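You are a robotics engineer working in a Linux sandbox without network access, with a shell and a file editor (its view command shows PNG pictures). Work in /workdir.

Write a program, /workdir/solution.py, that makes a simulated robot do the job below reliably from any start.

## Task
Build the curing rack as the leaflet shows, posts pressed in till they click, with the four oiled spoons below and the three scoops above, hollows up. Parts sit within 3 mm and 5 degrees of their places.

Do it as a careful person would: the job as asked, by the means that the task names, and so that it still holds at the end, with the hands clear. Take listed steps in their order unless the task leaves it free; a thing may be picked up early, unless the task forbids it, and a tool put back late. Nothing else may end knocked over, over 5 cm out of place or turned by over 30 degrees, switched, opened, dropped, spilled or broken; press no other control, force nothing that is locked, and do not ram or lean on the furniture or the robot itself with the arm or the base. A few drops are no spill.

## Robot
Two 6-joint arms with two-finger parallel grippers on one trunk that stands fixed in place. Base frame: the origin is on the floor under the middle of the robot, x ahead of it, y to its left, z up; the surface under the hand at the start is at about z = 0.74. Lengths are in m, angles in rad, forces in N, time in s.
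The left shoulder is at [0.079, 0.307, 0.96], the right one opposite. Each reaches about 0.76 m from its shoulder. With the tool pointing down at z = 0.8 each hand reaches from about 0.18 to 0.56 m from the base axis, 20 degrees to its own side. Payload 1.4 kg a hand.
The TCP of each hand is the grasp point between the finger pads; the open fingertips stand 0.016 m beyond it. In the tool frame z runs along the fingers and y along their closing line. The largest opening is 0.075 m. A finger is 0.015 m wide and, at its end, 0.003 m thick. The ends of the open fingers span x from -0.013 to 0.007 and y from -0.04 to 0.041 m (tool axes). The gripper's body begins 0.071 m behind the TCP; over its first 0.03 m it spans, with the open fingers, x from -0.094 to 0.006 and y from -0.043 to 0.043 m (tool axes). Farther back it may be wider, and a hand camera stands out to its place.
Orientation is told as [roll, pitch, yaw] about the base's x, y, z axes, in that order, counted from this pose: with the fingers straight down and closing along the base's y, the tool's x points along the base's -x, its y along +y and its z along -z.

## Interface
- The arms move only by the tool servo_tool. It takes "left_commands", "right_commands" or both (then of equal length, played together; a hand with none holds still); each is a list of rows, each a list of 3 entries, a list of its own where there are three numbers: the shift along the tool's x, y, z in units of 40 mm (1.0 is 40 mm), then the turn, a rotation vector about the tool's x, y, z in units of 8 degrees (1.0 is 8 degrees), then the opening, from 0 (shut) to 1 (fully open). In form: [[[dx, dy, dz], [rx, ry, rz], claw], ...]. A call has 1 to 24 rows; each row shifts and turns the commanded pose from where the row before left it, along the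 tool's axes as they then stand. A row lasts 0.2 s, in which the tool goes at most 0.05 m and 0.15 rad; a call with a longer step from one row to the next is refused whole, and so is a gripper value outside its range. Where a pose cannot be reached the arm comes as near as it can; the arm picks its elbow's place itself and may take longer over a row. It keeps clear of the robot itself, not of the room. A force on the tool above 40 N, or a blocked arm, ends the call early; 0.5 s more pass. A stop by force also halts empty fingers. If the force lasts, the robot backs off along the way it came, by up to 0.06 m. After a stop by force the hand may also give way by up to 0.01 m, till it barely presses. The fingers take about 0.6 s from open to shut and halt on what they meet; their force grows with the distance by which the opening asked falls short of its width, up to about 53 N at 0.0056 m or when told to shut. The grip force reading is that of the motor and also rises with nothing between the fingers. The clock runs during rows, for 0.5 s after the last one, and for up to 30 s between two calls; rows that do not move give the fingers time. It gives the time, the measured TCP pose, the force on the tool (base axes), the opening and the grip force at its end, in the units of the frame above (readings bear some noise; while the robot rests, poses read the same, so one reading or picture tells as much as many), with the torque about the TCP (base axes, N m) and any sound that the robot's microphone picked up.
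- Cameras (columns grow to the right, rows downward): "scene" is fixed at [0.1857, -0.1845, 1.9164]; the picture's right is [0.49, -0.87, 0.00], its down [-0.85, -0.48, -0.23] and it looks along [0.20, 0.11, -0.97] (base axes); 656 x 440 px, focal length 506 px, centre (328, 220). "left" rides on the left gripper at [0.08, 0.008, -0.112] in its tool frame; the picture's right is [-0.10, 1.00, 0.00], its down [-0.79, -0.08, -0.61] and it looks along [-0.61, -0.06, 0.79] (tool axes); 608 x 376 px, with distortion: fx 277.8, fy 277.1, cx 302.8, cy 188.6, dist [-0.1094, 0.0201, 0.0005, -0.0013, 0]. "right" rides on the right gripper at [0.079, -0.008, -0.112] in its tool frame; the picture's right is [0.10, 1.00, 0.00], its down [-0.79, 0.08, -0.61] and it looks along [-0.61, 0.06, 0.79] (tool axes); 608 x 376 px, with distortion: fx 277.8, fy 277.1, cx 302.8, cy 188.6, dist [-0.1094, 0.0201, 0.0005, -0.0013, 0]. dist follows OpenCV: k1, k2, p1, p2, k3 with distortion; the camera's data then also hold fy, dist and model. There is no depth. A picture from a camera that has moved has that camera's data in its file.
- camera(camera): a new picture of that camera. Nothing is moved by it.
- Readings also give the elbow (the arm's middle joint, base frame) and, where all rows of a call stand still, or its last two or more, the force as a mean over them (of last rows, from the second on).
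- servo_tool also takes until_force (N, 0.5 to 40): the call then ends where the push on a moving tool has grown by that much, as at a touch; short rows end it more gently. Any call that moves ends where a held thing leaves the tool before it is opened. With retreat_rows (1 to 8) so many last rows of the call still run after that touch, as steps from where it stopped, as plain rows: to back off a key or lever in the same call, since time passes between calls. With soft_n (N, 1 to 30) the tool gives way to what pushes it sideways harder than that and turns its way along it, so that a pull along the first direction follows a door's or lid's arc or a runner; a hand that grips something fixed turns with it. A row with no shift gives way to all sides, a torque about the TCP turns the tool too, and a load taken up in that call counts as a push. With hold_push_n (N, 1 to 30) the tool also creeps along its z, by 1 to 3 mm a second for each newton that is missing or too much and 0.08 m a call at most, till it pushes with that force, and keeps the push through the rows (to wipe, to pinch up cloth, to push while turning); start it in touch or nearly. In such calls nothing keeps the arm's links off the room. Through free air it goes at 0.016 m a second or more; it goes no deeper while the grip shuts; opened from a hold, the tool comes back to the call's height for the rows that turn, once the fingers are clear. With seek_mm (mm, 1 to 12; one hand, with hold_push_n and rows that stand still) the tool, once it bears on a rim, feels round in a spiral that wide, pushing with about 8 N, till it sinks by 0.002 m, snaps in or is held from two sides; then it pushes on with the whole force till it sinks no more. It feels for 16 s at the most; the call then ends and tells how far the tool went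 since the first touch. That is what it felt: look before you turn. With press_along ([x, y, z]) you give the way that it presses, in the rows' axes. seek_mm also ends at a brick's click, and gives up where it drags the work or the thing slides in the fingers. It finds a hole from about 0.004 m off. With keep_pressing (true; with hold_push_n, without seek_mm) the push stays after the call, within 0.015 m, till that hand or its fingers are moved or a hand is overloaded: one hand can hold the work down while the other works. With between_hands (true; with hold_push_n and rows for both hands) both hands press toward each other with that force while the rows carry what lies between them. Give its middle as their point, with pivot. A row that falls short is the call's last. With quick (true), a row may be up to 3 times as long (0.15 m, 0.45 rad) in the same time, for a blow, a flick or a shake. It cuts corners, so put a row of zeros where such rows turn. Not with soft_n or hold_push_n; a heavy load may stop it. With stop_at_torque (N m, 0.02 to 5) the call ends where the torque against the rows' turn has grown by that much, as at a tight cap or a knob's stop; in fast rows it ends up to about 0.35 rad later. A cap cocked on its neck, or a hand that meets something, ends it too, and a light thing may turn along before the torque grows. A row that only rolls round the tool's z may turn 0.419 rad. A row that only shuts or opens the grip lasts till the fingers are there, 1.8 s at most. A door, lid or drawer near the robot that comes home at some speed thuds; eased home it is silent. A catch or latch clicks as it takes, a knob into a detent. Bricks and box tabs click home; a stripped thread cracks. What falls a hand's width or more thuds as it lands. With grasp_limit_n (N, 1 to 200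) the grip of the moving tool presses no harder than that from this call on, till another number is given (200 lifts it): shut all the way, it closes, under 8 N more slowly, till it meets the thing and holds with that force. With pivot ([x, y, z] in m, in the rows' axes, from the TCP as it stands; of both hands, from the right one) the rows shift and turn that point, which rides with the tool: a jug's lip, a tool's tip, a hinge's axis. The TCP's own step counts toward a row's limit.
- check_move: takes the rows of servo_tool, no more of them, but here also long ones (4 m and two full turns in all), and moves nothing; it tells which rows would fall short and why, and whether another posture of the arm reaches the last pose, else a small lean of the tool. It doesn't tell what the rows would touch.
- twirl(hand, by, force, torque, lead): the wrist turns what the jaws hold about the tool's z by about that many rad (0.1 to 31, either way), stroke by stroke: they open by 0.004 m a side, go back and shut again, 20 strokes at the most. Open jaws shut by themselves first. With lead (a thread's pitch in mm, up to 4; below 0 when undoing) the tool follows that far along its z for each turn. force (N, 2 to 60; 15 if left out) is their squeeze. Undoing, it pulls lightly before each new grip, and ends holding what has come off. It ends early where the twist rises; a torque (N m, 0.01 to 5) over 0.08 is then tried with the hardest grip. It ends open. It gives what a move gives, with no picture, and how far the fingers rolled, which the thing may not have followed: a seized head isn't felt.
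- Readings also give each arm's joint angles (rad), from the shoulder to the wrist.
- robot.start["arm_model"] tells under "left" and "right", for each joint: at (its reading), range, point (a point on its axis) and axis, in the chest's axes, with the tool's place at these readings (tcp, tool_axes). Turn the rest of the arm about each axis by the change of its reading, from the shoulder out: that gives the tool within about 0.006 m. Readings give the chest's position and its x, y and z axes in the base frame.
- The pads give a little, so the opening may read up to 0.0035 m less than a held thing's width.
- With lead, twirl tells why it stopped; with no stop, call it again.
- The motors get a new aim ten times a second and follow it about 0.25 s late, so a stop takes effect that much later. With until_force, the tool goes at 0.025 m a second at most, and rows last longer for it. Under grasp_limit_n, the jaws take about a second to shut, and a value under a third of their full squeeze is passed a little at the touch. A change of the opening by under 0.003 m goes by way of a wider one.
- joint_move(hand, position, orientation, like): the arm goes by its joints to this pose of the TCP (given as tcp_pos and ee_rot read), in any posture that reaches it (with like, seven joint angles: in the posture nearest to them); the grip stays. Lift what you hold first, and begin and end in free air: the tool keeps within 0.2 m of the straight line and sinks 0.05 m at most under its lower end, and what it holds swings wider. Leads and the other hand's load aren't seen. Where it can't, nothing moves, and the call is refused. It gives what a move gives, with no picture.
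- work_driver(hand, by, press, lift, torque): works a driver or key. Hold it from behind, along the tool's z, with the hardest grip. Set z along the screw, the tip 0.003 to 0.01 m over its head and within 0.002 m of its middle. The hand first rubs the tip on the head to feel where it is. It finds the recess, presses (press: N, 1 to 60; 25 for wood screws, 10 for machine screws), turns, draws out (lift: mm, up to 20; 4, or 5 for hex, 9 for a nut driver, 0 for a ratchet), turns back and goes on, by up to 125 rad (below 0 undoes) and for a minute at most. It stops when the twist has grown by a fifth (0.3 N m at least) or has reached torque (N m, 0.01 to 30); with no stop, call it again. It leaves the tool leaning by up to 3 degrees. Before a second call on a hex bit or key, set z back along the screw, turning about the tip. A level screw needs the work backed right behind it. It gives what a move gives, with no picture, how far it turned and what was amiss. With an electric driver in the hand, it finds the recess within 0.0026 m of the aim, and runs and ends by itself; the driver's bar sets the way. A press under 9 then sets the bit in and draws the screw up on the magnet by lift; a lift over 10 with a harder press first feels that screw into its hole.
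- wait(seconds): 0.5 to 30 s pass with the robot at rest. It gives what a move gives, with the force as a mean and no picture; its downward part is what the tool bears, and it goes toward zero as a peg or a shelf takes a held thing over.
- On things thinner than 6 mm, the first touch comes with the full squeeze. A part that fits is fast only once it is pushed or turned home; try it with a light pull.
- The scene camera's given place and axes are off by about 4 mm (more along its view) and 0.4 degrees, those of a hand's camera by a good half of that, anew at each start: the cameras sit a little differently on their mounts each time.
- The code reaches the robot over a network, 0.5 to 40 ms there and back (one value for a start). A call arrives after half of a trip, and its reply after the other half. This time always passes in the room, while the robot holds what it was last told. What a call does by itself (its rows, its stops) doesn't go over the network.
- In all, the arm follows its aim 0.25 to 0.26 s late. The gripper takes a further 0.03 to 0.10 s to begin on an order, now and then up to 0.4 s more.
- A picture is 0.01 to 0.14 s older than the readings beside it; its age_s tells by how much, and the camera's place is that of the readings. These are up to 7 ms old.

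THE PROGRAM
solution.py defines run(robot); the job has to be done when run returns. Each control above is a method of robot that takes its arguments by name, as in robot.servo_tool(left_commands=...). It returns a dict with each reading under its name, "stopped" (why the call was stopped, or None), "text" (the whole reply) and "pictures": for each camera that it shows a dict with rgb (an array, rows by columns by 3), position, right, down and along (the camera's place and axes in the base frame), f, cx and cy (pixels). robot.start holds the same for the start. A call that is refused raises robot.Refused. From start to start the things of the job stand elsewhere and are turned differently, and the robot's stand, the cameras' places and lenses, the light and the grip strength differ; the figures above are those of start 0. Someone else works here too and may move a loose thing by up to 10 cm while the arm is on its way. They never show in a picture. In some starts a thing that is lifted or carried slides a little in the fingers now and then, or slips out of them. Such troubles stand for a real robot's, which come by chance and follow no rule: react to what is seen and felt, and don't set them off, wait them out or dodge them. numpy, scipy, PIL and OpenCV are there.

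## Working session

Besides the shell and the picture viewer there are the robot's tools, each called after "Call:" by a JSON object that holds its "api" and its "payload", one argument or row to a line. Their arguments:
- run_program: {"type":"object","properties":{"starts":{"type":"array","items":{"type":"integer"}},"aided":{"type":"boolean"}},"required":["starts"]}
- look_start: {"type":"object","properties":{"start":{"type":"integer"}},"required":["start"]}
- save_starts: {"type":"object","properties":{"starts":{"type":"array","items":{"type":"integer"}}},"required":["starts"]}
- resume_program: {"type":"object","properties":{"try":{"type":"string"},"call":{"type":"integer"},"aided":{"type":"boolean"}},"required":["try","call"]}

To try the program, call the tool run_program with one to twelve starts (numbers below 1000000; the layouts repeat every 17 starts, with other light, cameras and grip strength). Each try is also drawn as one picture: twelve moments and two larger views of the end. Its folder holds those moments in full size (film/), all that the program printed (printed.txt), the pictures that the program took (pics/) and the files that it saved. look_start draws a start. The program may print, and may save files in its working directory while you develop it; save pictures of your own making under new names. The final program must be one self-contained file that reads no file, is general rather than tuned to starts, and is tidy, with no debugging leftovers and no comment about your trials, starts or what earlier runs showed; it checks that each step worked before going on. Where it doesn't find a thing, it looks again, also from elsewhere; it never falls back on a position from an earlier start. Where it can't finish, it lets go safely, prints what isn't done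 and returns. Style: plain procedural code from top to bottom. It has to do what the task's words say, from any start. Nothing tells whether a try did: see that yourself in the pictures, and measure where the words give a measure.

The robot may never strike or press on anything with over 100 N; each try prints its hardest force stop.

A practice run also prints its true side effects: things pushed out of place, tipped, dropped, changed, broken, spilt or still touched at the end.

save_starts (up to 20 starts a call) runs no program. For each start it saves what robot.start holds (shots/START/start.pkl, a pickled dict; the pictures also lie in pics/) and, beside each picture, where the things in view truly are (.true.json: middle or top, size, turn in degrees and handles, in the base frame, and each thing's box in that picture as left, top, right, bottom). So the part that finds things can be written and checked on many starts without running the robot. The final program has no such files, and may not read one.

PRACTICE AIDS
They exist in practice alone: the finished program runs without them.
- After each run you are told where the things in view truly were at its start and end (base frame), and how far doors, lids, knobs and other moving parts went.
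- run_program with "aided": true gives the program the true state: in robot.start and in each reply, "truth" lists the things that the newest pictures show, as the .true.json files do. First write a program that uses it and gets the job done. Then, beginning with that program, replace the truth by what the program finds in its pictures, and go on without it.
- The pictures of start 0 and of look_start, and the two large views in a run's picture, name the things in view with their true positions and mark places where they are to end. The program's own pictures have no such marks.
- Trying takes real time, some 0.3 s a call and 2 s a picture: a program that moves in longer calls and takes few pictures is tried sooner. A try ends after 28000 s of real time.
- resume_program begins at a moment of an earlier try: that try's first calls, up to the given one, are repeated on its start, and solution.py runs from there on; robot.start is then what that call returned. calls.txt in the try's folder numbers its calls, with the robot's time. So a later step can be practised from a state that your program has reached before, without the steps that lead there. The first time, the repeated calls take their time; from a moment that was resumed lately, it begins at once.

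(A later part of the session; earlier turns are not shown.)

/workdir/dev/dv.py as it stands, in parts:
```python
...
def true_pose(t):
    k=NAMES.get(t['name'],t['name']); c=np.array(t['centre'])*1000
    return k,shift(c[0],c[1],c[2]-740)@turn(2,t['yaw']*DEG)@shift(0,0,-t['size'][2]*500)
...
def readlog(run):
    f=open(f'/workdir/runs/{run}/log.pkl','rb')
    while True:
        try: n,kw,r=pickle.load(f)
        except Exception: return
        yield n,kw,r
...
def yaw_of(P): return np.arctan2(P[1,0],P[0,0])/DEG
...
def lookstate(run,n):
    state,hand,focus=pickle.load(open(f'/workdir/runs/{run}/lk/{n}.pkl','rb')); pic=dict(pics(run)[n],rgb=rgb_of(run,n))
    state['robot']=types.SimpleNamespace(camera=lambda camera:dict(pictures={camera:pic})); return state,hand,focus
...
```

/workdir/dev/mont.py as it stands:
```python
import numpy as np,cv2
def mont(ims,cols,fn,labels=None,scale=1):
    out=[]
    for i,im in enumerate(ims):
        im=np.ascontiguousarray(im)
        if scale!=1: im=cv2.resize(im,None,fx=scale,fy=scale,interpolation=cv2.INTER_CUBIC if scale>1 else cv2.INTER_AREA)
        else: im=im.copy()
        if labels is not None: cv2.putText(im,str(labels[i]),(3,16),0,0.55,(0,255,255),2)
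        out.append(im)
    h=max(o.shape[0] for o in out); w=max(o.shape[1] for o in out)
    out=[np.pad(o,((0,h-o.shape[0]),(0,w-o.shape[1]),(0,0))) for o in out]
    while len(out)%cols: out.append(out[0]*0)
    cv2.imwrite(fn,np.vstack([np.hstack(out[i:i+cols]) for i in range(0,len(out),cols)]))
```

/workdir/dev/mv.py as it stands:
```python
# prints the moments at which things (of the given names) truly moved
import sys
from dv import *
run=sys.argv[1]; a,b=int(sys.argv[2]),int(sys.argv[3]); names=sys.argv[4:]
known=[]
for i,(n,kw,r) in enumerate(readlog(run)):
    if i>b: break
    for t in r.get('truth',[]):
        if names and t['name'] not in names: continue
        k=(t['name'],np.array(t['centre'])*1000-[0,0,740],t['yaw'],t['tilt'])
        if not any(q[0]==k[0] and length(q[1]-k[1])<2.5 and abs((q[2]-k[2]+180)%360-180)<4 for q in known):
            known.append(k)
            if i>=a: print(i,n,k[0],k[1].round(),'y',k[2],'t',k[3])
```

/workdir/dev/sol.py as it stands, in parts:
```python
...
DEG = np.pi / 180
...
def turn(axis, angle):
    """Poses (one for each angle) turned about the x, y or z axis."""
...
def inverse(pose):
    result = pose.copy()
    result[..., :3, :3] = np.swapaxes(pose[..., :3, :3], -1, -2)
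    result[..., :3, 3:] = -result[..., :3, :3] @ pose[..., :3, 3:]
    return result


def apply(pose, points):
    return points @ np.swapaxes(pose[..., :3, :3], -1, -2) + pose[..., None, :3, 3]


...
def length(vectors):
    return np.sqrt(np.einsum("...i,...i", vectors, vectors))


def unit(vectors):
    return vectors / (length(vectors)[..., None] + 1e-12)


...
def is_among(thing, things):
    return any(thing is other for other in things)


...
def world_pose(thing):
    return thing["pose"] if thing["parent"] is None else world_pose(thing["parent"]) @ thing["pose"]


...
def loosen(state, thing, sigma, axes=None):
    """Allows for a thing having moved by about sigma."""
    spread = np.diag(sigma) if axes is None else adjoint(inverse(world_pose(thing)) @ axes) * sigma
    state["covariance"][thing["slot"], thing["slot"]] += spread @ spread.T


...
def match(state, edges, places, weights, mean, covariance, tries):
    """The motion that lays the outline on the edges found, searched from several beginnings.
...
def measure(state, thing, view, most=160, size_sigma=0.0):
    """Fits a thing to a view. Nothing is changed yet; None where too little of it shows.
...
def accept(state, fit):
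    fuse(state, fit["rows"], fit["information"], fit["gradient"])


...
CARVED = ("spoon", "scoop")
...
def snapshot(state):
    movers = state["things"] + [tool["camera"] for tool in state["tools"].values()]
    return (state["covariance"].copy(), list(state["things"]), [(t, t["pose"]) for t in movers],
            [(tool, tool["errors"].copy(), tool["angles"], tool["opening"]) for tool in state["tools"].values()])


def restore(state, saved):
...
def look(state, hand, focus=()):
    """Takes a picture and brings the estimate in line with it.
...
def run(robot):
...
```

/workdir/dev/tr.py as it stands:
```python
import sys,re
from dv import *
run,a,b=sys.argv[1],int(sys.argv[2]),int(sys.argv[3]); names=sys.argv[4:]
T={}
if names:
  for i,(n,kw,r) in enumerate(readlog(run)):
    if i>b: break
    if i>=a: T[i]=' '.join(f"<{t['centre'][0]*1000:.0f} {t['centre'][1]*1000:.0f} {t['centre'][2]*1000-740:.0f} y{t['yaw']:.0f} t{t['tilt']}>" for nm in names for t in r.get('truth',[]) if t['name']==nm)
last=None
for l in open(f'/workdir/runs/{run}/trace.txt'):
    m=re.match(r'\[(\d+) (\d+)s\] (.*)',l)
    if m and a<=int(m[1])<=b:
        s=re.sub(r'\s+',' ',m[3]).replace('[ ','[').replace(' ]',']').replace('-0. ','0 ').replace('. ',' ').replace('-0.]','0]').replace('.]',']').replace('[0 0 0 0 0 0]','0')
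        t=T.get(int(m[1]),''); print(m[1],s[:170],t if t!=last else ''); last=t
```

View /workdir/v/a.png

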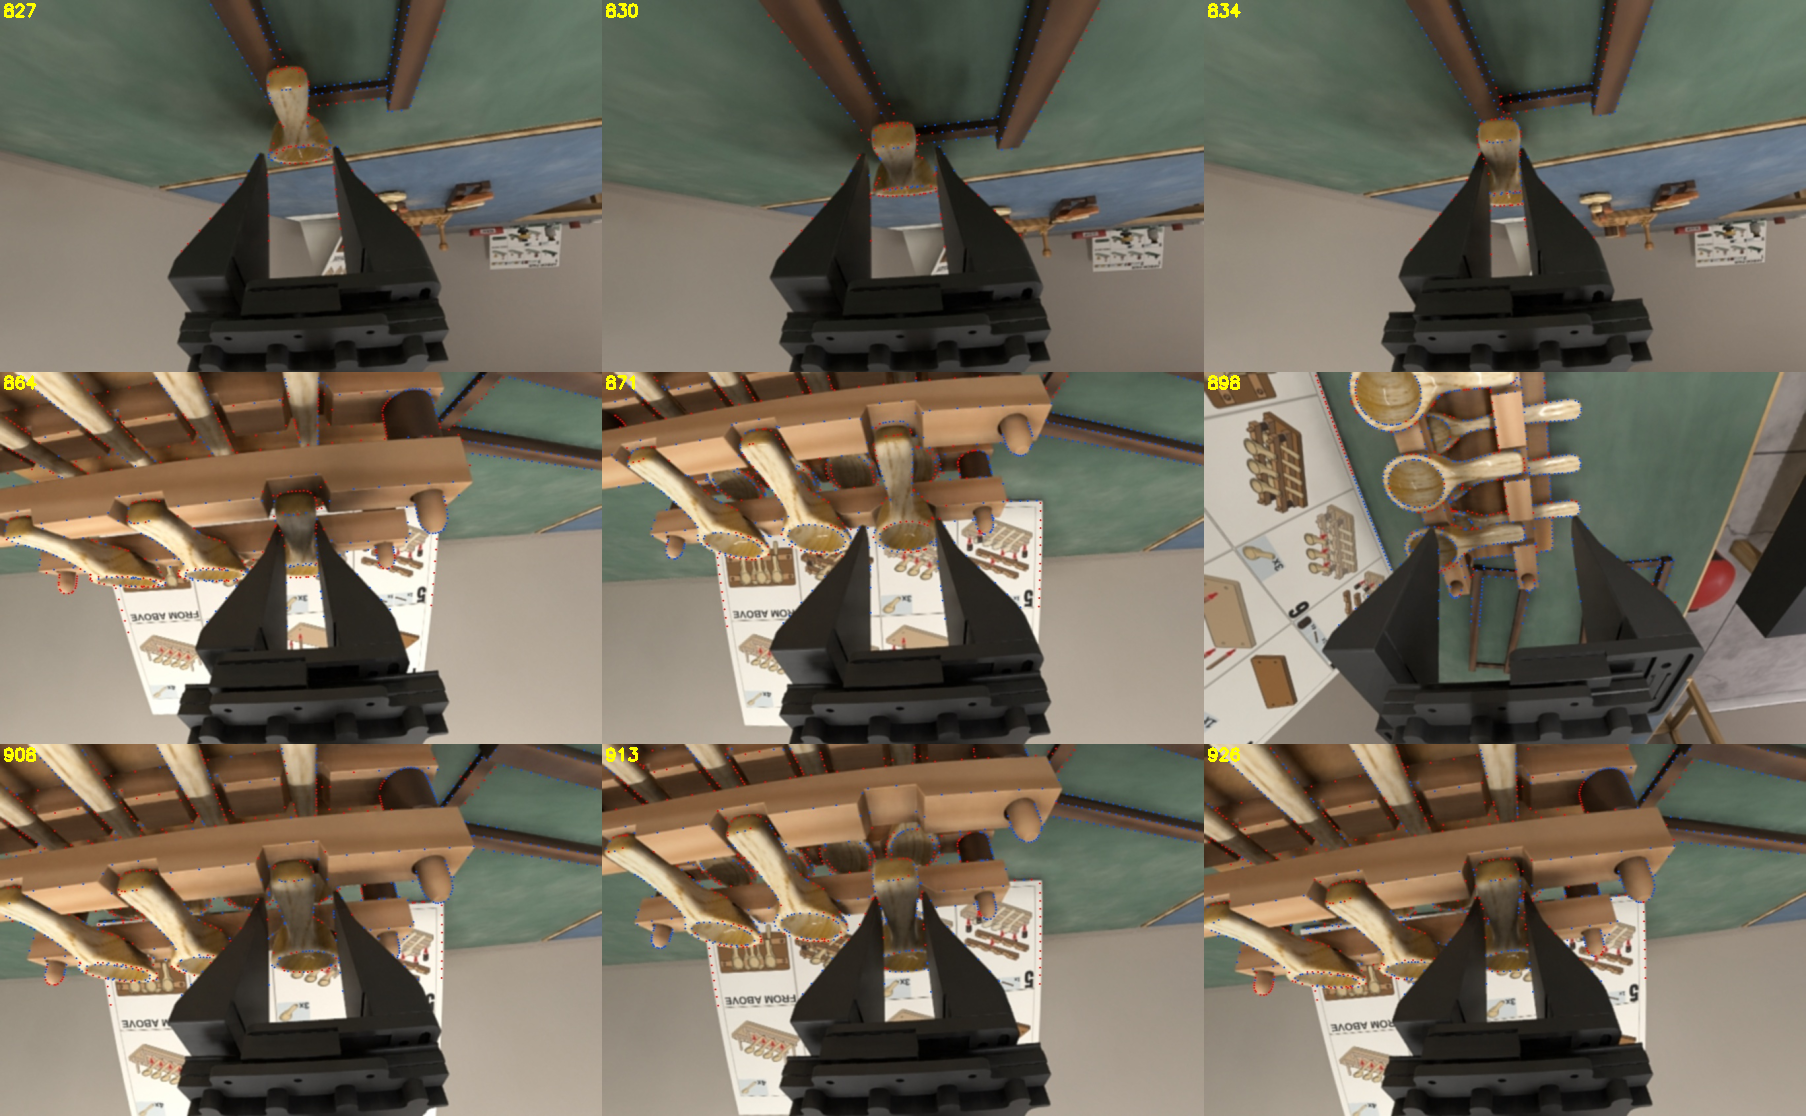

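```bash
cd /workdir/dev; cat > far.py <<'EOF'
# far check views of seated carved parts: independent fit of each view against truth (along the length)
from dv import *
import re
from multiprocessing import Pool
def one(run):
    L=[r.get('truth',[]) for n,kw,r in readlog(run)]; R=[]
    for l in open(f'/workdir/runs/{run}/trace.txt'):
        m=re.match(r'\[(\d+) \d+s\] +look \w+ tool \[[^\]]*\] (scoop|spoon) \[[^\]]*\] \2 \[',l)
        if not m: continue
        n=int(m[1]); state,hand,focus=lookstate(run,n); before=[t['pose'][:2,3].copy() for t in focus]; v=look(state,hand,focus)
        bb=[t for TT in L[:n+1] for t in TT if t['name']=='drip board'][-1]; B=true_pose(bb)[1]
        if B[1,0]>0: B=B@turn(2,np.pi)
        B=B@turn(2,np.clip(yaw_of(state['board']['pose'])-yaw_of(B),-.5,.5)*DEG*0)
        for t,b0 in zip(focus,before):
            if not is_among(t,state['things']): continue
            tr=[apply(inverse(B),(np.array(x['centre'])*1000-[0,0,740])[None])[0] for TT in L[n-3:n+4] for x in TT if x['name']=='oiled '+t['kind']]
            tr=[p for p in tr if length(p[:2]-t['pose'][:2,3])<12]
            if not tr: continue
            kept=t['pose'][1,3]; sv=snapshot(state); loosen(state,t,np.array([4,.5,.2,1*DEG,.3*DEG,1*DEG])); f=measure(state,t,v)
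            if f:
                accept(state,f); eye=inverse(world_pose(t))@world_pose(state['tools'][hand]['camera']); e=eye[:3,3]
                R.append((run[-2:],n,t['kind'],t['pose'][0,3],tr[0][1],b0[1],kept,t['pose'][1,3],f['support'],f['shown'],np.sqrt(state['covariance'][t['slot'],t['slot']][0,0]),unit(e)[0],length(e)))
            restore(state,sv)
    return R
if __name__=='__main__':
    R=sum(Pool(4).map(one,sys.argv[1:]),[]); pickle.dump(R,open('far.pkl','wb'))
    for k in CARVED:
        A=np.array([r[3:] for r in R if r[2]==k]); print(k,len(A),'support pct',np.percentile(A[:,5],[0,5,25,50,75]))
        for nm,c in(('before',2),('kept',3),('free',4)): e=A[:,c]-A[:,1]; print(' ',nm,'mean %.2f sd %.2f max %.1f'%(e.mean(),e.std(),abs(e).max()))
        e=A[:,4]-A[:,1]
        for lo,hi in((-1,-.4),(-.4,-.15),(-.15,.15),(.15,1)):
            s=(A[:,8]>lo)&(A[:,8]<=hi); print('  eye x',lo,hi,s.sum(),'mean %.2f sd %.2f'%(e[s].mean(),e[s].std()) if s.any() else '')
EOF
nproc; time python far.py 016_start68 016_start73 016_start74 016_start75 016_start76 016_start77 016_start78 016_start79 016_start80 016_start81
```

```text
2
spoon 80 support pct [0.51 0.56 0.64 0.71 0.75]
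  before mean -0.06 sd 0.55 max 1.5
  kept mean 0.10 sd 0.49 max 1.2
  free mean 0.25 sd 0.49 max 1.3
  eye x -1 -0.4 3 mean -0.13 sd 0.44
  eye x -0.4 -0.15 12 mean -0.03 sd 0.43
  eye x -0.15 0.15 53 mean 0.34 sd 0.48
  eye x 0.15 1 12 mean 0.24 sd 0.41
scoop 84 support pct [0.47 0.54 0.62 0.66 0.7 ]
  before mean -0.37 sd 1.08 max 4.8
  kept mean -0.16 sd 0.65 max 1.6
  free mean -0.05 sd 0.62 max 1.4
  eye x -1 -0.4 21 mean -0.04 sd 0.65
  eye x -0.4 -0.15 15 mean -0.05 sd 0.65
  eye x -0.15 0.15 45 mean -0.02 sd 0.59
  eye x 0.15 1 3 mean -0.67 sd 0.33
real	0m30.317s
user	0m44.797s
sys	0m2.854s
```

```bash
cd /workdir/dev; python - <<'EOF'
from dv import *
last={}
for i,(n,kw,r) in enumerate(readlog('016_start77')):
    for t in r.get('truth',[]):
        if t['name'].startswith('oiled') and i>380 and t['centre'][0]>.44 and t['centre'][0]<.55 and t['centre'][2]<.835 and t['centre'][1]>.15 and t['centre'][1]<.27:
            k=(t['name'],round(t['centre'][1]/.025)); v=(t['centre'],t['yaw'],t['tilt'])
            if last.get(k)!=v: print(i,t['name'],v)
            last[k]=v
EOF
python ov.py 016_start77; python mv.py 016_start77 0 1000 'drip board'
```

```text
== 016_start77 SURVEY missing [] | 36 pos:r30 snap [0.4 0.4]F | 87 pos:r20 snap [0.8 1 ]F | 123 pos:r10 snap [0.5 0.6]F | 161 pos:r10 snap [1.1 1.2]F (345s) | 210 spobowcom:r10 [0.2 0.1]F (418s) | 261 spohancom:r0 [0.6 0.1]F (499s) | 315 spo:l7 [0.5 0.3] | 352 spo:l20 [0.6 0.5] | 388 spo:l20 [0.8 0.9] | 423 spo:l10 [0.5 0.7] (716s) | 457 spa:l10 [0.4 0.1]F | 487 spa:r30 [0.4 0.3]F | 520 spa:r0 [1.1 0.1]F | 547 spa:r10 !pick | 554 spa:l0 !pick | 565 spa:r4s4 !pick | 576 spa:l3s3 !travel !pick | 582 spa:l5 [1.3 0 ]F (996s) | 616 scobowcom:r20 [0.9 0.1]F (1063s) STRAIGHTEN STRAIGHTEN | 705 scohancom:r11s8 !travel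 !pick | 706 scohancom:r14s7 [0.2 0.2]F (1228s) | 751 sco:l33 [0.7 0 ] | 782 sco:l34 [1.4 1.2] | 835 sco:r38 [1 0.] | 875 sco:l16 [1.4 2.4] | 915 sco:l20 [0.9 2.3] (1562s)
0 start drip board [375.   5.   9.] y -89.0 t 0
```

```bash
cd /workdir/dev; python - <<'EOF'
from dv import *
last={}
for i,(n,kw,r) in enumerate(readlog('016_start77')):
    for t in r.get('truth',[]):
        if t['name'].startswith('oiled') and i>440 and .34<t['centre'][0]<.4 and t['centre'][2]<.835 and .05<t['centre'][1]<.1:
            k=(t['name'],); v=(t['centre'],t['yaw'],t['tilt'])
            if last.get(k)!=v: print(i,t['name'],v)
            last[k]=v
EOF
python tr.py 016_start77 582 616 | cut -c1-150 | head -24
```

```text
441 oiled spoon ([0.358, 0.081, 0.79], 2.0, 2)
442 oiled spoon ([0.359, 0.08, 0.788], 2.0, 2)
443 oiled spoon ([0.359, 0.079, 0.784], 2.0, 2)
444 oiled spoon ([0.358, 0.08, 0.782], 2.0, 2)
446 oiled spoon ([0.358, 0.08, 0.779], 2.0, 2)
448 oiled spoon ([0.358, 0.08, 0.778], 1.0, 0)
482 oiled spoon ([0.358, 0.08, 0.778], 2.0, 0)
590 oiled spoon ([0.358, 0.079, 0.778], 3.0, 0)
592 oiled spoon ([0.357, 0.08, 0.778], 4.0, 5)
606 oiled spoon ([0.357, 0.08, 0.778], 4.0, 4)
903 oiled scoop ([0.387, 0.071, 0.832], -2.0, 2)
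905 oiled scoop ([0.387, 0.071, 0.83], -2.0, 0)
923 oiled scoop ([0.387, 0.072, 0.831], -1.0, 2)
942 oiled scoop ([0.385, 0.072, 0.831], 1.0, 1)
944 oiled scoop ([0.385, 0.072, 0.83], 1.0, 3)
582  TEXT left hand out of reach, approached as far as the arm can: row 3 (row 3: the arm would meet the robot's body; short by 0.003 m and 0.0 rad) 
582  travel left [254.4 68.8 55.5] False err [-0.3 -0.4 5.7] 
582  pick False 
582  leans [0.5 0.2] 0 
582 PLAN spacer [122 -39 40] left at [255.9 70.9 20.1] tilt 5 pinch [0 0 13] w 28.9 cost 86.1 skew 0 roll 0 
584  travel left [255.9 70.8 55.5] True err [1.8 0 -0.5] 
585  look left tool [-0.3 -0.2 -0.1 0 -0.1 0.2] spacer [0.2 0 0.1 0 0 0] 
586  slide [256.1 70.9 50.6] err [-0.2 0.4 -1] [0 0 -0.1] F [-0.2 -0.2 2.7] 
587  slide [256.1 71 20.2] err [1.3 -0.4 -1.7] [0.1 0 -0.3] F [0.3 -0.5 2.7] 
588  look left tool [0 0.2 0 0 0 0.1] spacer [0 0 -0.1 0 -0.1 0.1] 
589  settle [1.5 -0.2 -1.7] -> [0.5 -0.1 -1.6] [0 0.2 0] n 1 e1.95 
590  claw 0 -> 22.7 
591  slide [256.8 71 21.6] err [-0.1 0.3 -2.5] [0.1 0.1 -0.1] F [3.5 -3.6 -2.8] 
592  slide [256.8 71 73.3] err [-0.5 -0.6 -1.9] [0.3 0.1 0] F [1.1 0.4 -3.8] 
593  look left tool [-0.5 0.3 0.5 -0.1 -0.1 -0.1] spacer [1.1 -0.2 -0.8 -0.3 -1.1 0.1] 
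593  pick True 
595  travel left [333.1 -123.3 138.1] True err [0.5 0 -0.7] 
596  look left tool [0.6 0.1 -0.4 0 0.1 0.1] spacer [0.1 0 -0.1 -0.2 -0.3 -0.2] board [-0.1 0 0 0 0 0] 
601  settle [-0.2 0.2 9.8] -> [-0.3 0.5 -1.2] [0.3 0.2 0.3] n 5 e0.86 
602  look left tool [0.2 0.6 0.8 -0.2 0 0] spacer [0 0 0 0 0 -0.1] board 0 
602  line_up True 
606  lower [-1 0.5 13] -> [0 -0.3 0.7] [0.2 0.3 0.2] F [4 -3.2 2.4] 
607  look left tool [-0.7 0 -0.4 -0.1 0.1 0.1] spacer [0 0 0 0 0 -0.2] board 0 
607  feel 54.1 of 64 [0 -0.8 54.1 0.2 -0.1 0.1] 
```

```bash
cd /workdir/dev; for r in ../runs/016_*; do echo "== ${r##*_}"; grep -h "leans\|straighten\|upright\|STEP\|engage False" $r/trace.txt | awk '/leans/ && /\] 0$/ {if(!s) next} {s=/straighten/; print}' | sed 's/\[\([0-9]*\) [0-9]*s\] */\1 /; s/  */ /g; s/\[ /[/g' | grep -v "STEP" | awk '/upright/{u=$0; next} /straighten/{print "     " u; next} {print}' | cut -c1-130; done
```

```text
== start68
611 leans [2.5 0.7] [-1.6 1.2] 1
     622 upright [0.2 0. 0.2 -1. 0.9 -60. ] -> [-0.2 -0.3 0.1 -0.2 -0.1 -59.7]
== start73
530 leans [0.5 -1.2] [-1. -2.4] 1
     541 upright [-0. 0. 0.3 0.1 -1.8 120. ] -> [-0.3 0.6 1.8 0.2 -0.1 120. ]
609 leans [-1.3 -1.9] [-1.3 -0.7] 1
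     622 upright [-0.2 0. 0.5 1.1 1. -135. ] -> [0.3 -0.7 0.2 -0.1 -0.3 -134.8]
648 leans [-0.6 0.2] [-1.3 -0.7] 0
== start74
== start75
668 leans [-1.6 -0.9] [0.2 -2.2] 1
     681 upright [-0.1 0. 0.3 1.1 -1.6 150. ] -> [-1.1 -0.6 -0.4 0.6 0.3 150.1]
== start76
645 leans [-1.1 -0.6] [-2.5 -0.7] 1
     660 upright [0.3 -0.1 1. 1.5 -0.7 -90. ] -> [0.9 -0.2 1.9 0.1 -0.5 -90.2]
== start77
659 leans [2.8 0.8] [3. 2.3] 2
     672 upright [-0.5 0.3 0.3 -1.7 1.1 -90. ] -> [-0.6 0.6 0.5 -0.1 0.5 -89.5]
     695 upright [0. -0.2 0.7 -1.7 1.1 -45. ] -> [-0.3 -0.2 0.9 -0.6 0.4 -45. ]
706 leans [0.7 0.4] [1.3 0.7] 0
== start78
197 leans [-2.2 1.6] [-0. -0.3] 1
     210 upright [1.3 0.7 0. 1. -1.7 -105. ] -> [-0.4 0.5 -0.3 0.4 0.4 -105. ]
619 leans [2. -1.] [-1.8 -1.3] 2
     628 upright [0.3 -0.4 0.4 -0.4 0.9 -60. ] -> [0.3 -0.4 0.6 0.2 -0.3 -59.6]
     653 upright [-1.3 0.5 0.4 1.2 -0.4 -60. ] -> [-0.2 -0.7 -0.2 -0.5 -0.2 -60.2]
== start79
== start80
== start81
701 leans [1.6 -0.3] [-2.5 -0.5] 1
     713 upright [-0.2 0.1 0.5 -1.6 -0.7 165. ] -> [-0. -0.3 0.3 0. 0.1 164.9]
== start83
582 leans [-1.6 -0.2] [-3.2 0.1] 1
     592 upright [0.6 0. 0.5 -0.9 -2.2 45. ] -> [1. -0.5 0.2 -0.3 -0.5 44.5]
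643 leans [-2.8 -0.1] [0.9 -0.2] 1
     656 upright [0.8 -0.2 0.3 0.8 -1.6 -60. ] -> [0.2 -0.1 -0.3 -0.2 -0.1 -60.5]
== start84
283 leans [-2.7 1.4] [-0.8 -0.5] 1
     296 upright [-0.5 0.2 0.3 0.4 -1.5 -90. ] -> [0.6 -0.7 -0. -0.1 -0.7 -90.3]
311 leans [-1.1 0.9] [-0.7 -0.6] 0
369 engage False
382 leans [-1.3 0.9] [2.1 1.5] 1
394 leans [-1.3 0.8] [1.8 1.3] 1
     409 upright [-0.7 -0.3 0.3 -1.2 0.7 -45. ] -> [-0.1 -1.2 -0.1 -0.6 0.1 -44.7]
472 engage False
568 engage False
678 engage False
754 engage False
766 leans [-6. -1.5] [-4.2 6.2] 2
778 leans [-6.1 -1.4] [-4.4 6.9] 2
     791 upright [0.1 -0. 0.2 0.9 -3.4 0. ] -> [-0.1 -0. -0.3 -0.1 0.1 -0.4]
     815 upright [-0.6 -0.4 0.5 -4.3 -2.7 0. ] -> [1.3 -0.9 0.3 -0.6 -1.1 0.1]
835 leans [-0.3 0.2] [-1.2 1.2] 0
1226 leans [-0.5 -0.4] [1. -2.8] 1
     1235 upright [0.6 -0.2 -0.1 1.6 0.1 30. ] -> [-1. 0.1 -0. 0.4 0.5 30.1]
1267 leans [-0.7 -0.6] [1.2 -0.6] 0
```

```bash
cd /workdir; cat src/50_find.py
```

```text
# ---------------------------------------------------------------- finding things

CELL = 2.5
MAP_CORNER = np.array([130.0, -800.0])
MAP_SHAPE = (288, 680)
FIELD_CELL = np.array([5.0, 5.0, 10.0])
NOTHING = 255
COMBS = ("spoon bowl comb", "spoon handle comb", "scoop bowl comb", "scoop handle comb")
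CARVED = ("spoon", "scoop")
STOCK = {"post": 4, "spacer": 4, "spoon": 4, "scoop": 3, "holder": 1, "spoon rest": 1, "scoop rest": 1,
         **dict.fromkeys(COMBS, 1)}
SEARCH_SIGMA = np.array([5, 5, 0.15, 0.1 * DEG, 0.1 * DEG, 3 * DEG])
ASKEW_SIGMA = np.array([5, 5, 5, 14 * DEG, 6 * DEG, 4 * DEG])


def map_points(height, stride=1):
    x, y = np.meshgrid(*[np.arange(0, n, stride) * CELL for n in MAP_SHAPE], indexing="ij")
    return np.stack([x + MAP_CORNER[0], y + MAP_CORNER[1], np.full(x.shape, float(height))], -1)


def owners(state, view, things):
    """For each pixel, whether one of the things should show there or close by."""
    camera = world_pose(recall(state, view))
    width, height = view["size"] // 4
    pixels = np.stack(grid(np.arange(height), np.arange(width))[::-1], -1) * 4 + 1.5
    lens = np.array([[view["f"], 0, view["cx"]], [0, view["fy"], view["cy"]], [0, 0, 1]])
    rays = cv2.undistortPoints(pixels[:, None], lens, np.array(view["dist"], float))[:, 0]
    rays = unit(np.c_[rays, np.ones(len(rays))]) @ camera[:3, :3].T
    hit = cast([(t, world_pose(t)) for t in things], camera[:3, 3], rays)[1] >= 0
    hit = cv2.dilate(hit.reshape(height, width).astype(np.uint8), np.ones((3, 3)))
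    return cv2.resize(hit, tuple(view["size"]), interpolation=cv2.INTER_NEAREST) > 0


def labels_of(state, view):
    """The material that each pixel looks like; NOTHING where the hand itself shows."""
    if "labels" not in view:
        colour = log_colour(view["rgb"])
        best = np.full(colour.shape[:2], 14, np.float32)
        labels = np.full(colour.shape[:2], UNSEEN, np.uint8)
        for material, face, label in ((TABLE, 0, TABLE), (OAK, 0, OAK), (BEECH, 0, BEECH), (PALE, 0, PALE),
                                      (HOLLOW, 0, HOLLOW), (DARK, 0, DARK), (DARK, 1, DARK),
                                      (BEECH, 1, HOLE), (PAPER, 0, PAPER), (STEEL, 1, STEEL)):
            expected = log_colour(np.minimum(plain_colour(LOOKS[material, face] + view["table"]), 255))
            misfit = np.square((colour - expected.astype(np.float32)) / LOOKS[material, 2].astype(np.float32))
            misfit = misfit[..., 0] * (0.4 if material == TABLE else 1) + misfit[..., 1] + misfit[..., 2]
            labels[misfit < best] = label
            best = np.minimum(best, misfit)
        tool = state["tools"][view["hand"]]
        labels[owners(state, view, [t for t in state["things"] if t["parent"] is tool])] = NOTHING
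        view["labels"] = labels
    return view["labels"]


def look_up(state, view, image, points):
    """An image's values where points show in a view, and how well it sees them."""
    camera = world_pose(recall(state, view))
    pixels = project(view, apply(inverse(camera), points).astype(np.float32))
    values = cv2.remap(image, pixels[..., 0], pixels[..., 1], cv2.INTER_NEAREST, borderValue=NOTHING)
    drop = camera[2, 3] - points[..., 2]
    return values, (values != NOTHING) * (np.maximum(drop, 0) / length(points - camera[:3, 3])) ** 6


def top_view(state, views, height, materials):
    """Seen from above: the share of each map cell at a height that shows the materials."""
    points = map_points(height)
    found, seen = np.zeros((2,) + MAP_SHAPE, np.float32)
    for view in views:
        labels, weight = look_up(state, view, labels_of(state, view), points)
        found += weight * np.isin(labels, materials)
        seen += weight
    return found / (seen + 0.01), seen


def footprint(kind, pose, origin, size, cell=CELL):
    mask = np.zeros(size, np.uint8)
    for part in SHAPES[kind]["parts"]:
        corners = (apply(pose, part)[:, :2] - origin) / cell
        cv2.fillConvexPoly(mask, cv2.convexHull(np.round(corners[:, ::-1] * 16).astype(np.int32)), 1, shift=4)
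    return mask


def candidates(share, kind, attitude, yaws, count, least):
    """The poses at which a thing's footprint best matches a top view, with their scores."""
    radius = length(apply(attitude, SHAPES[kind]["corners"])[:, :2]).max() + 12
    stride = 2 if radius > 110 else 1
    share, cell = cv2.blur(share, (2 * stride - 1,) * 2)[::stride, ::stride], CELL * stride
    half, margin = int(radius / cell) + 1, np.ones((8 // stride + 1,) * 2)
    best, best_yaw = np.zeros((2,) + share.shape, np.float32)
    for yaw in yaws:
        inside = footprint(kind, turn(2, yaw * DEG) @ attitude, -half * cell, (2 * half + 1,) * 2, cell)
        ring = cv2.dilate(inside, margin) - (cv2.dilate(inside, np.ones((3, 3))) if stride == 1 else inside)
        kernel = inside / inside.sum() - ring / ring.sum()
        score = cv2.filter2D(share, -1, kernel.astype(np.float32), borderType=cv2.BORDER_CONSTANT)
        best_yaw[score > best] = yaw
        best = np.maximum(best, score)
    peaks = np.argwhere((best == cv2.dilate(best, margin)) & (best > least))
    found = [(best[i, j], shift(*MAP_CORNER + cell * np.array([i, j])) @ turn(2, best_yaw[i, j] * DEG))
             for i, j in peaks]
    return sorted(found, key=lambda f: -f[0])[:count]


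def snapshot(state):
    movers = state["things"] + [tool["camera"] for tool in state["tools"].values()]
    return (state["covariance"].copy(), list(state["things"]), [(t, t["pose"]) for t in movers],
            [(tool, tool["errors"].copy(), tool["angles"], tool["opening"]) for tool in state["tools"].values()])


def restore(state, saved):
    state["covariance"], state["things"] = saved[0].copy(), list(saved[1])
    for thing, pose in saved[2]:
        thing["pose"] = pose
    for tool, errors, angles, opening in saved[3]:
        tool.update(errors=errors.copy(), angles=angles, droop=droop(angles), opening=opening)
        pose_tool(tool)


def best_views(state, views, kind, pose, count):
    """The views that show a thing at pose best, the best one first."""
    points = apply(pose, SHAPES[kind]["points"][::max(1, len(SHAPES[kind]["points"]) // 60)])
    worth = []
    for view in views:
        weight = look_up(state, view, labels_of(state, view), points[None])[1]
        eye = world_pose(state["tools"][view["hand"]]["camera"])[:3, 3]
        worth.append((weight ** 0.3).mean() ** 2 / length(pose[:3, 3] - eye))
    return [views[i] for i in np.argsort(worth)[::-1][:count] if worth[i] > 0.15 * max(worth)]


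def trial(state, views, kind, pose, sigma):
    """How well a thing near pose would explain the views (0 to 1), and its fitted pose."""
    saved = snapshot(state)
    thing = add_thing(state, kind, pose, sigma)
    shown, backed, votes = 0, 0, np.zeros(2)
    for repeat in range(2):
        for view in views:
            recall(state, view)
            fit = measure(state, thing, view, 110)
            if fit and fit["support"] > 0.25 and repeat == 0:
                accept(state, fit)
                ground(state, thing)
            if fit and repeat:
                shown, backed = shown + fit["shown"], backed + fit["shown"] * fit["support"]
                votes += presence(state, thing, view)
        if thing["pose"] is pose:
            break
    pose = thing["pose"]
    restore(state, saved)
    return backed / (shown + 25) * min(1, (votes[0] + 1) / (votes.sum() + 1) / 0.9) ** 2, pose


def depth_in(kind, pose, points):
    """The distance of points from a thing's boxes, below zero inside them."""
    boxes = SHAPES[kind]["boxes"]
    local = apply(inverse(pose), points)[..., None, :]
    if kind in ("post", "spacer"):
        local[..., 0], local[..., 1] = length(local[..., :2]), 0
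    beyond = np.maximum(boxes[:, 0] - local, local - boxes[:, 1])
    return (length(np.maximum(beyond, 0)) + np.minimum(beyond.max(-1), 0)).min(-1)


def taken(state, kind, pose):
    """Whether a thing at pose would lie within one that is known already."""
    points = apply(pose, SHAPES[kind]["inside"])
    for thing in state["things"]:
        alike = SHAPES[thing["kind"]]["material"] == SHAPES[kind]["material"]
        if thing["kind"] != "leaflet" and (depth_in(thing["kind"], world_pose(thing), points) < 9 * alike).mean() > 0.5:
            return True
    return False


def lowest_point(kind, pose):
    corners = apply(pose, SHAPES[kind]["corners"])
    return corners[corners[:, 2].argmin()]


def touch(state, thing, point, height):
    """Takes into account that a point of a thing is at a height."""
    information = np.diag([0, 0, 4.0, 0, 0, 0])
    fuse(state, jacobian(state, thing, shift(*point)), information, information[2] * (height - point[2]))


def ground(state, thing):
    """Takes into account that a thing cannot reach into the table."""
    point = lowest_point(thing["kind"], world_pose(thing))
    if point[2] < -0.5:
        touch(state, thing, point, 0)


def resting(kind, attitude, height=0.0):
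    """The pose of a thing in an attitude with its middle over the origin, at a height."""
    corners = apply(attitude, SHAPES[kind]["corners"])
    low, high = corners.min(0), corners.max(0)
    return shift(*-(low + high)[:2] / 2, height - low[2]) @ attitude


def ways_to_lie(kind, tumbled):
    """For a kind: the materials that show, its footprint's attitude, its yaws, and what to try.

    Each try is a kind, a pose within the footprint's frame, and its spread along the table's axes.
    """
    level = np.eye(4)
    if kind in COMBS:
        rolls = (0, 90, -90, 180) if tumbled else (0,)
        spread = SEARCH_SIGMA + tumbled * np.array([0, 0, 4, 3 * DEG, 3 * DEG, 0])
        return (BEECH, PALE), level, range(0, 180, 3), [
            (comb, resting(comb, turn(0, roll * DEG)), spread) for comb in COMBS for roll in rolls]
    if kind in CARVED:
        rolls = (0, 45, -45, 90, -90, 180) if tumbled else (0, 45, -45)
        return (PALE, HOLLOW), level, range(0, 360, 6), [
            (kind, resting(kind, turn(0, roll * DEG), 3 if roll else 8), ASKEW_SIGMA) for roll in rolls]
    if kind == "post":
        lying = resting(kind, turn(1, 90 * DEG))
        return (BEECH,), lying, range(0, 180, 6), [
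            (kind, shift(z=z) @ turn(2, yaw * DEG) @ lying, ASKEW_SIGMA) for z in (0, BOARD_TOP) for yaw in (0, 180)]
    if kind == "spacer":
        lying = [turn(2, yaw * DEG) @ resting(kind, turn(1, 90 * DEG)) for yaw in range(105, 270, 30)]
        spread = SEARCH_SIGMA + [0, 0, 0, 0, 0, 10 * DEG]
        poses = [shift(z=z) @ pose for z in (0, BOARD_TOP) for pose in [level] + lying] if tumbled else [level]
        return (DARK,), level, [0], [(kind, pose, spread) for pose in poses]
    return (DARK,), level, range(0, 180, 3), [(kind, level, SEARCH_SIGMA * [2, 1, 1, 1, 1, 1])]


def missing(state):
    """The kinds of the things that are not accounted for, one entry for each thing."""
    return [kind for kind, count in STOCK.items() for _ in range(count - len(things_of(state, kind)))]


def search(state, views, outlines, tumbled=False):
    """Adds the missing things that the views show; those of the given outlines compete."""
    saved, wanted, results = snapshot(state), missing(state), []
    for kind in outlines:
        materials, attitude, yaws, tries = ways_to_lie(kind, tumbled)
        tries = [t for t in tries if t[0] in wanted]
        if not tries:
            continue
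        height = 0.8 * apply(attitude, SHAPES[kind]["corners"])[:, 2].max() + 4
        share, _ = top_view(state, views, height, materials)
        share *= np.kron(state["table"] > 0, np.ones((2, 2), bool))
        for thing in state["things"]:
            if SHAPES[thing["kind"]]["material"] in materials:
                share *= 1 - footprint(thing["kind"], world_pose(thing), MAP_CORNER, MAP_SHAPE)
        count = sum(wanted.count(name) for name in {t[0] for t in tries}) + (10 if kind == "spacer" else 4)
        for score, place in candidates(share, kind, attitude, yaws, count, 0.2):
            chosen = best_views(state, views, kind, place @ attitude, 3)
            for name, pose, spread in tries:
                if not taken(state, name, place @ pose):
                    sigma = (abs(adjoint(inverse(pose))[3:, 3:]) @ spread.reshape(2, 3).T).T.ravel()
                    results.append((name, sigma) + trial(state, chosen, name, place @ pose, sigma))
    restore(state, saved)
    found = []
    for name, sigma, support, pose in sorted(results, key=lambda r: -r[2]):
        real = support > 0.33 and lowest_point(name, pose)[2] > -4
        if real and name in missing(state) and not taken(state, name, pose):
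            found.append(add_thing(state, name, pose, np.minimum(sigma, np.repeat([2, 5 * DEG], 3))))
    refine(state, views, found)
    return found


def refine(state, views, things):
    """Fits things to earlier views."""
    for view in views:
        recall(state, view)
        for thing in things:
            fit = measure(state, thing, view)
            if fit and fit["support"] > 0.45 and fit["shown"] > 40 and fit["surprise"] < 30:
                accept(state, fit)
                ground(state, thing)


def find_board(state, views, least_views):
    """Finds the board and calibrates the arms on it, beginning with the clearest view. Tells if it could."""
    saved, board = snapshot(state), state["board"]
    guesses = []
    for view in views:
        share, _ = top_view(state, [view], BOARD_TOP, (OAK,))
        guesses += [(score, pose, view) for score, pose in
                    candidates(share, "board", np.eye(4), range(-140, -39, 5), 1, 0.2)]
    for _, pose, first in sorted(guesses, key=lambda g: -g[0])[:4]:
        restore(state, saved)
        set_pose(state, board, pose, None, np.array([25, 25, 0.05, 1e-4, 1e-4, 5 * DEG]))
        waiting, hands = [first] + [v for v in best_views(state, views, "board", pose, 9) if v is not first], []
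        for least in (0.75, 0.65, 0.6):
            for view in list(waiting):
                recall(state, view)
                fit = measure(state, board, view)
                if fit and fit["support"] > least and fit["shown"] > (120 if view["hand"] in hands else 250):
                    accept(state, fit)
                    waiting = [v for v in waiting if v is not view]
                    hands.append(view["hand"])
        if len(hands) >= least_views:
            return True
    restore(state, saved)
    return False


def find_leaflet(state, views):
    """Finds the leaflet by its foot, which stands behind the board."""
    share, _ = top_view(state, views, 10, (PAPER,))
    across, ahead = grid(np.arange(-240, 241, 10), np.arange(-30, 41, 10))
    inside = (abs(across) < 210) & (ahead > 0)
    weight = np.where(inside, 1 / inside.sum(), -1 / (~inside).sum())
    x, y, yaw = grid(np.arange(75, 330, 8), np.arange(-300, 301, 12), np.arange(-15, 16, 3))
    board = state["board"]["pose"]
    poses = shift(board[0, 3] + x, board[1, 3] + y) @ turn(2, (yaw - 90) * DEG)
    cells = (apply(poses, np.c_[across, ahead, 0 * ahead])[..., :2] - MAP_CORNER) / CELL
    scores = sample(share, cells[..., ::-1].astype(np.float32)) @ weight
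    if scores.max() > 0.3:
        foot = poses[scores.argmax()]
        leaflet = add_thing(state, "leaflet", foot @ turn(0, 60 * DEG), np.zeros(6))
        loosen(state, leaflet, np.array([8, 6, 1, 2 * DEG, 0, 2 * DEG]), foot)
        for view in best_views(state, views, "leaflet", leaflet["pose"], 6) * 2:
            recall(state, view)
            fit = measure(state, leaflet, view)
            if fit and fit["support"] > 0.3:
                accept(state, fit)


def find_posts(state, views, holder):
    """Adds the posts that stand in the holder."""
    posts = [add_thing(state, "post", shift(x, 0, HOLDER_FLOOR), np.array([1, 1, 1, DEG, DEG, 1e-3]), holder)
             for x in (-75, -25, 25, 75)]
    for post in posts:
        supports = []
        for view in best_views(state, views, "post", world_pose(post), 5):
            recall(state, view)
            fit = measure(state, post, view)
            if fit and fit["shown"] > 40:
                supports.append(fit["support"])
        if max(supports, default=0) < 0.5 or len(things_of(state, "post")) > STOCK["post"] and max(supports) < 0.6:
            remove_thing(state, post)


def obstacle_field(heights):
    """The distance of each cell from obstacles of the given heights and from the robot's stand."""
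    heights = heights.copy()
    heights[:4, 60:260] = np.maximum(heights[:4, 60:260], 120)
    heights[:1, 88:112] = heights[:1, 208:232] = 290
    free = np.arange(0, 380, FIELD_CELL[2]) >= heights[..., None]
    return np.minimum(distance_transform_edt(free, FIELD_CELL) - 6, 100).astype(np.int8)


def map_table(state, views):
    """Maps how far each cell lies inside the table's edge."""
    share, seen = top_view(state, views, 0, (TABLE,))
    green = cv2.morphologyEx(((share > 0.7) & (seen > 0.02)).astype(np.uint8), cv2.MORPH_OPEN, np.ones((5, 5)))
    pieces = cv2.connectedComponents(green)[1]
    beside = cv2.dilate(footprint("board", state["board"]["pose"], MAP_CORNER, MAP_SHAPE), np.ones((41, 41)))
    joined = np.isin(pieces, pieces[(beside > 0) & (pieces > 0)]).astype(np.uint8)
    table = cv2.fillConvexPoly(np.zeros(MAP_SHAPE, np.uint8), cv2.convexHull(cv2.findNonZero(joined)), 1)
    state["table"] = cv2.distanceTransform(table, cv2.DIST_L2, 3)[::2, ::2] * CELL


def map_obstacles(state, views):
    """Maps the height of whatever else stands on the table by carving out the free space."""
    levels = np.arange(5, 280, 15)
    points = np.vstack([map_points(z, 2) for z in levels])
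    free = np.zeros(points.shape[:2], bool)
    for view in views:
        labels = labels_of(state, view)
        strange = (labels != TABLE) & ~owners(state, view, state["things"])
        strange = cv2.morphologyEx(strange.astype(np.uint8), cv2.MORPH_OPEN, np.ones((5, 5)))
        free |= look_up(state, view, np.where(labels == NOTHING, NOTHING, strange).astype(np.uint8), points)[0] == 0
    solid_so_far = np.cumprod(~free.reshape((len(levels),) + state["table"].shape), 0)
    heights = np.r_[0, levels + 15][solid_so_far.sum(0)] * (state["table"] > 12)
    heights = cv2.morphologyEx(heights.astype(np.float32), cv2.MORPH_OPEN, np.ones((2, 2)))
    state["heights"] = heights
    state["field"] = obstacle_field(heights)


def find_parts(state, views, tumbled=False):
    """Adds whatever the views show of the missing things."""
    for outlines in (COMBS[:1], ["spoon", "scoop"], ["holder", "spoon rest", "scoop rest"], ["spacer"], ["post"]):
        if not tumbled and outlines[0] == "post":
            continue
        for thing in search(state, views, outlines, tumbled):
            if thing["kind"] == "holder":
                find_posts(state, views, thing)


def take_stock(state, views):
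    """Finds what the views show of the board, the leaflet, the rests and the parts. Tells if the board is there."""
    for view in views[::3]:
        recall(state, view)
        for finger in state["tools"][view["hand"]]["fingers"]:
            fit = measure(state, finger, view)
            if fit and fit["support"] > 0.45:
                accept(state, fit)
    if not find_board(state, views, 3):
        return False
    for view in views:
        view.pop("labels", None)
    map_table(state, views)
    find_leaflet(state, views)
    for _ in range(2):
        find_parts(state, views)
    refine(state, views, [t for t in state["things"] if t["slot"] is not None and t["kind"] != "leaflet"])
    return True
```

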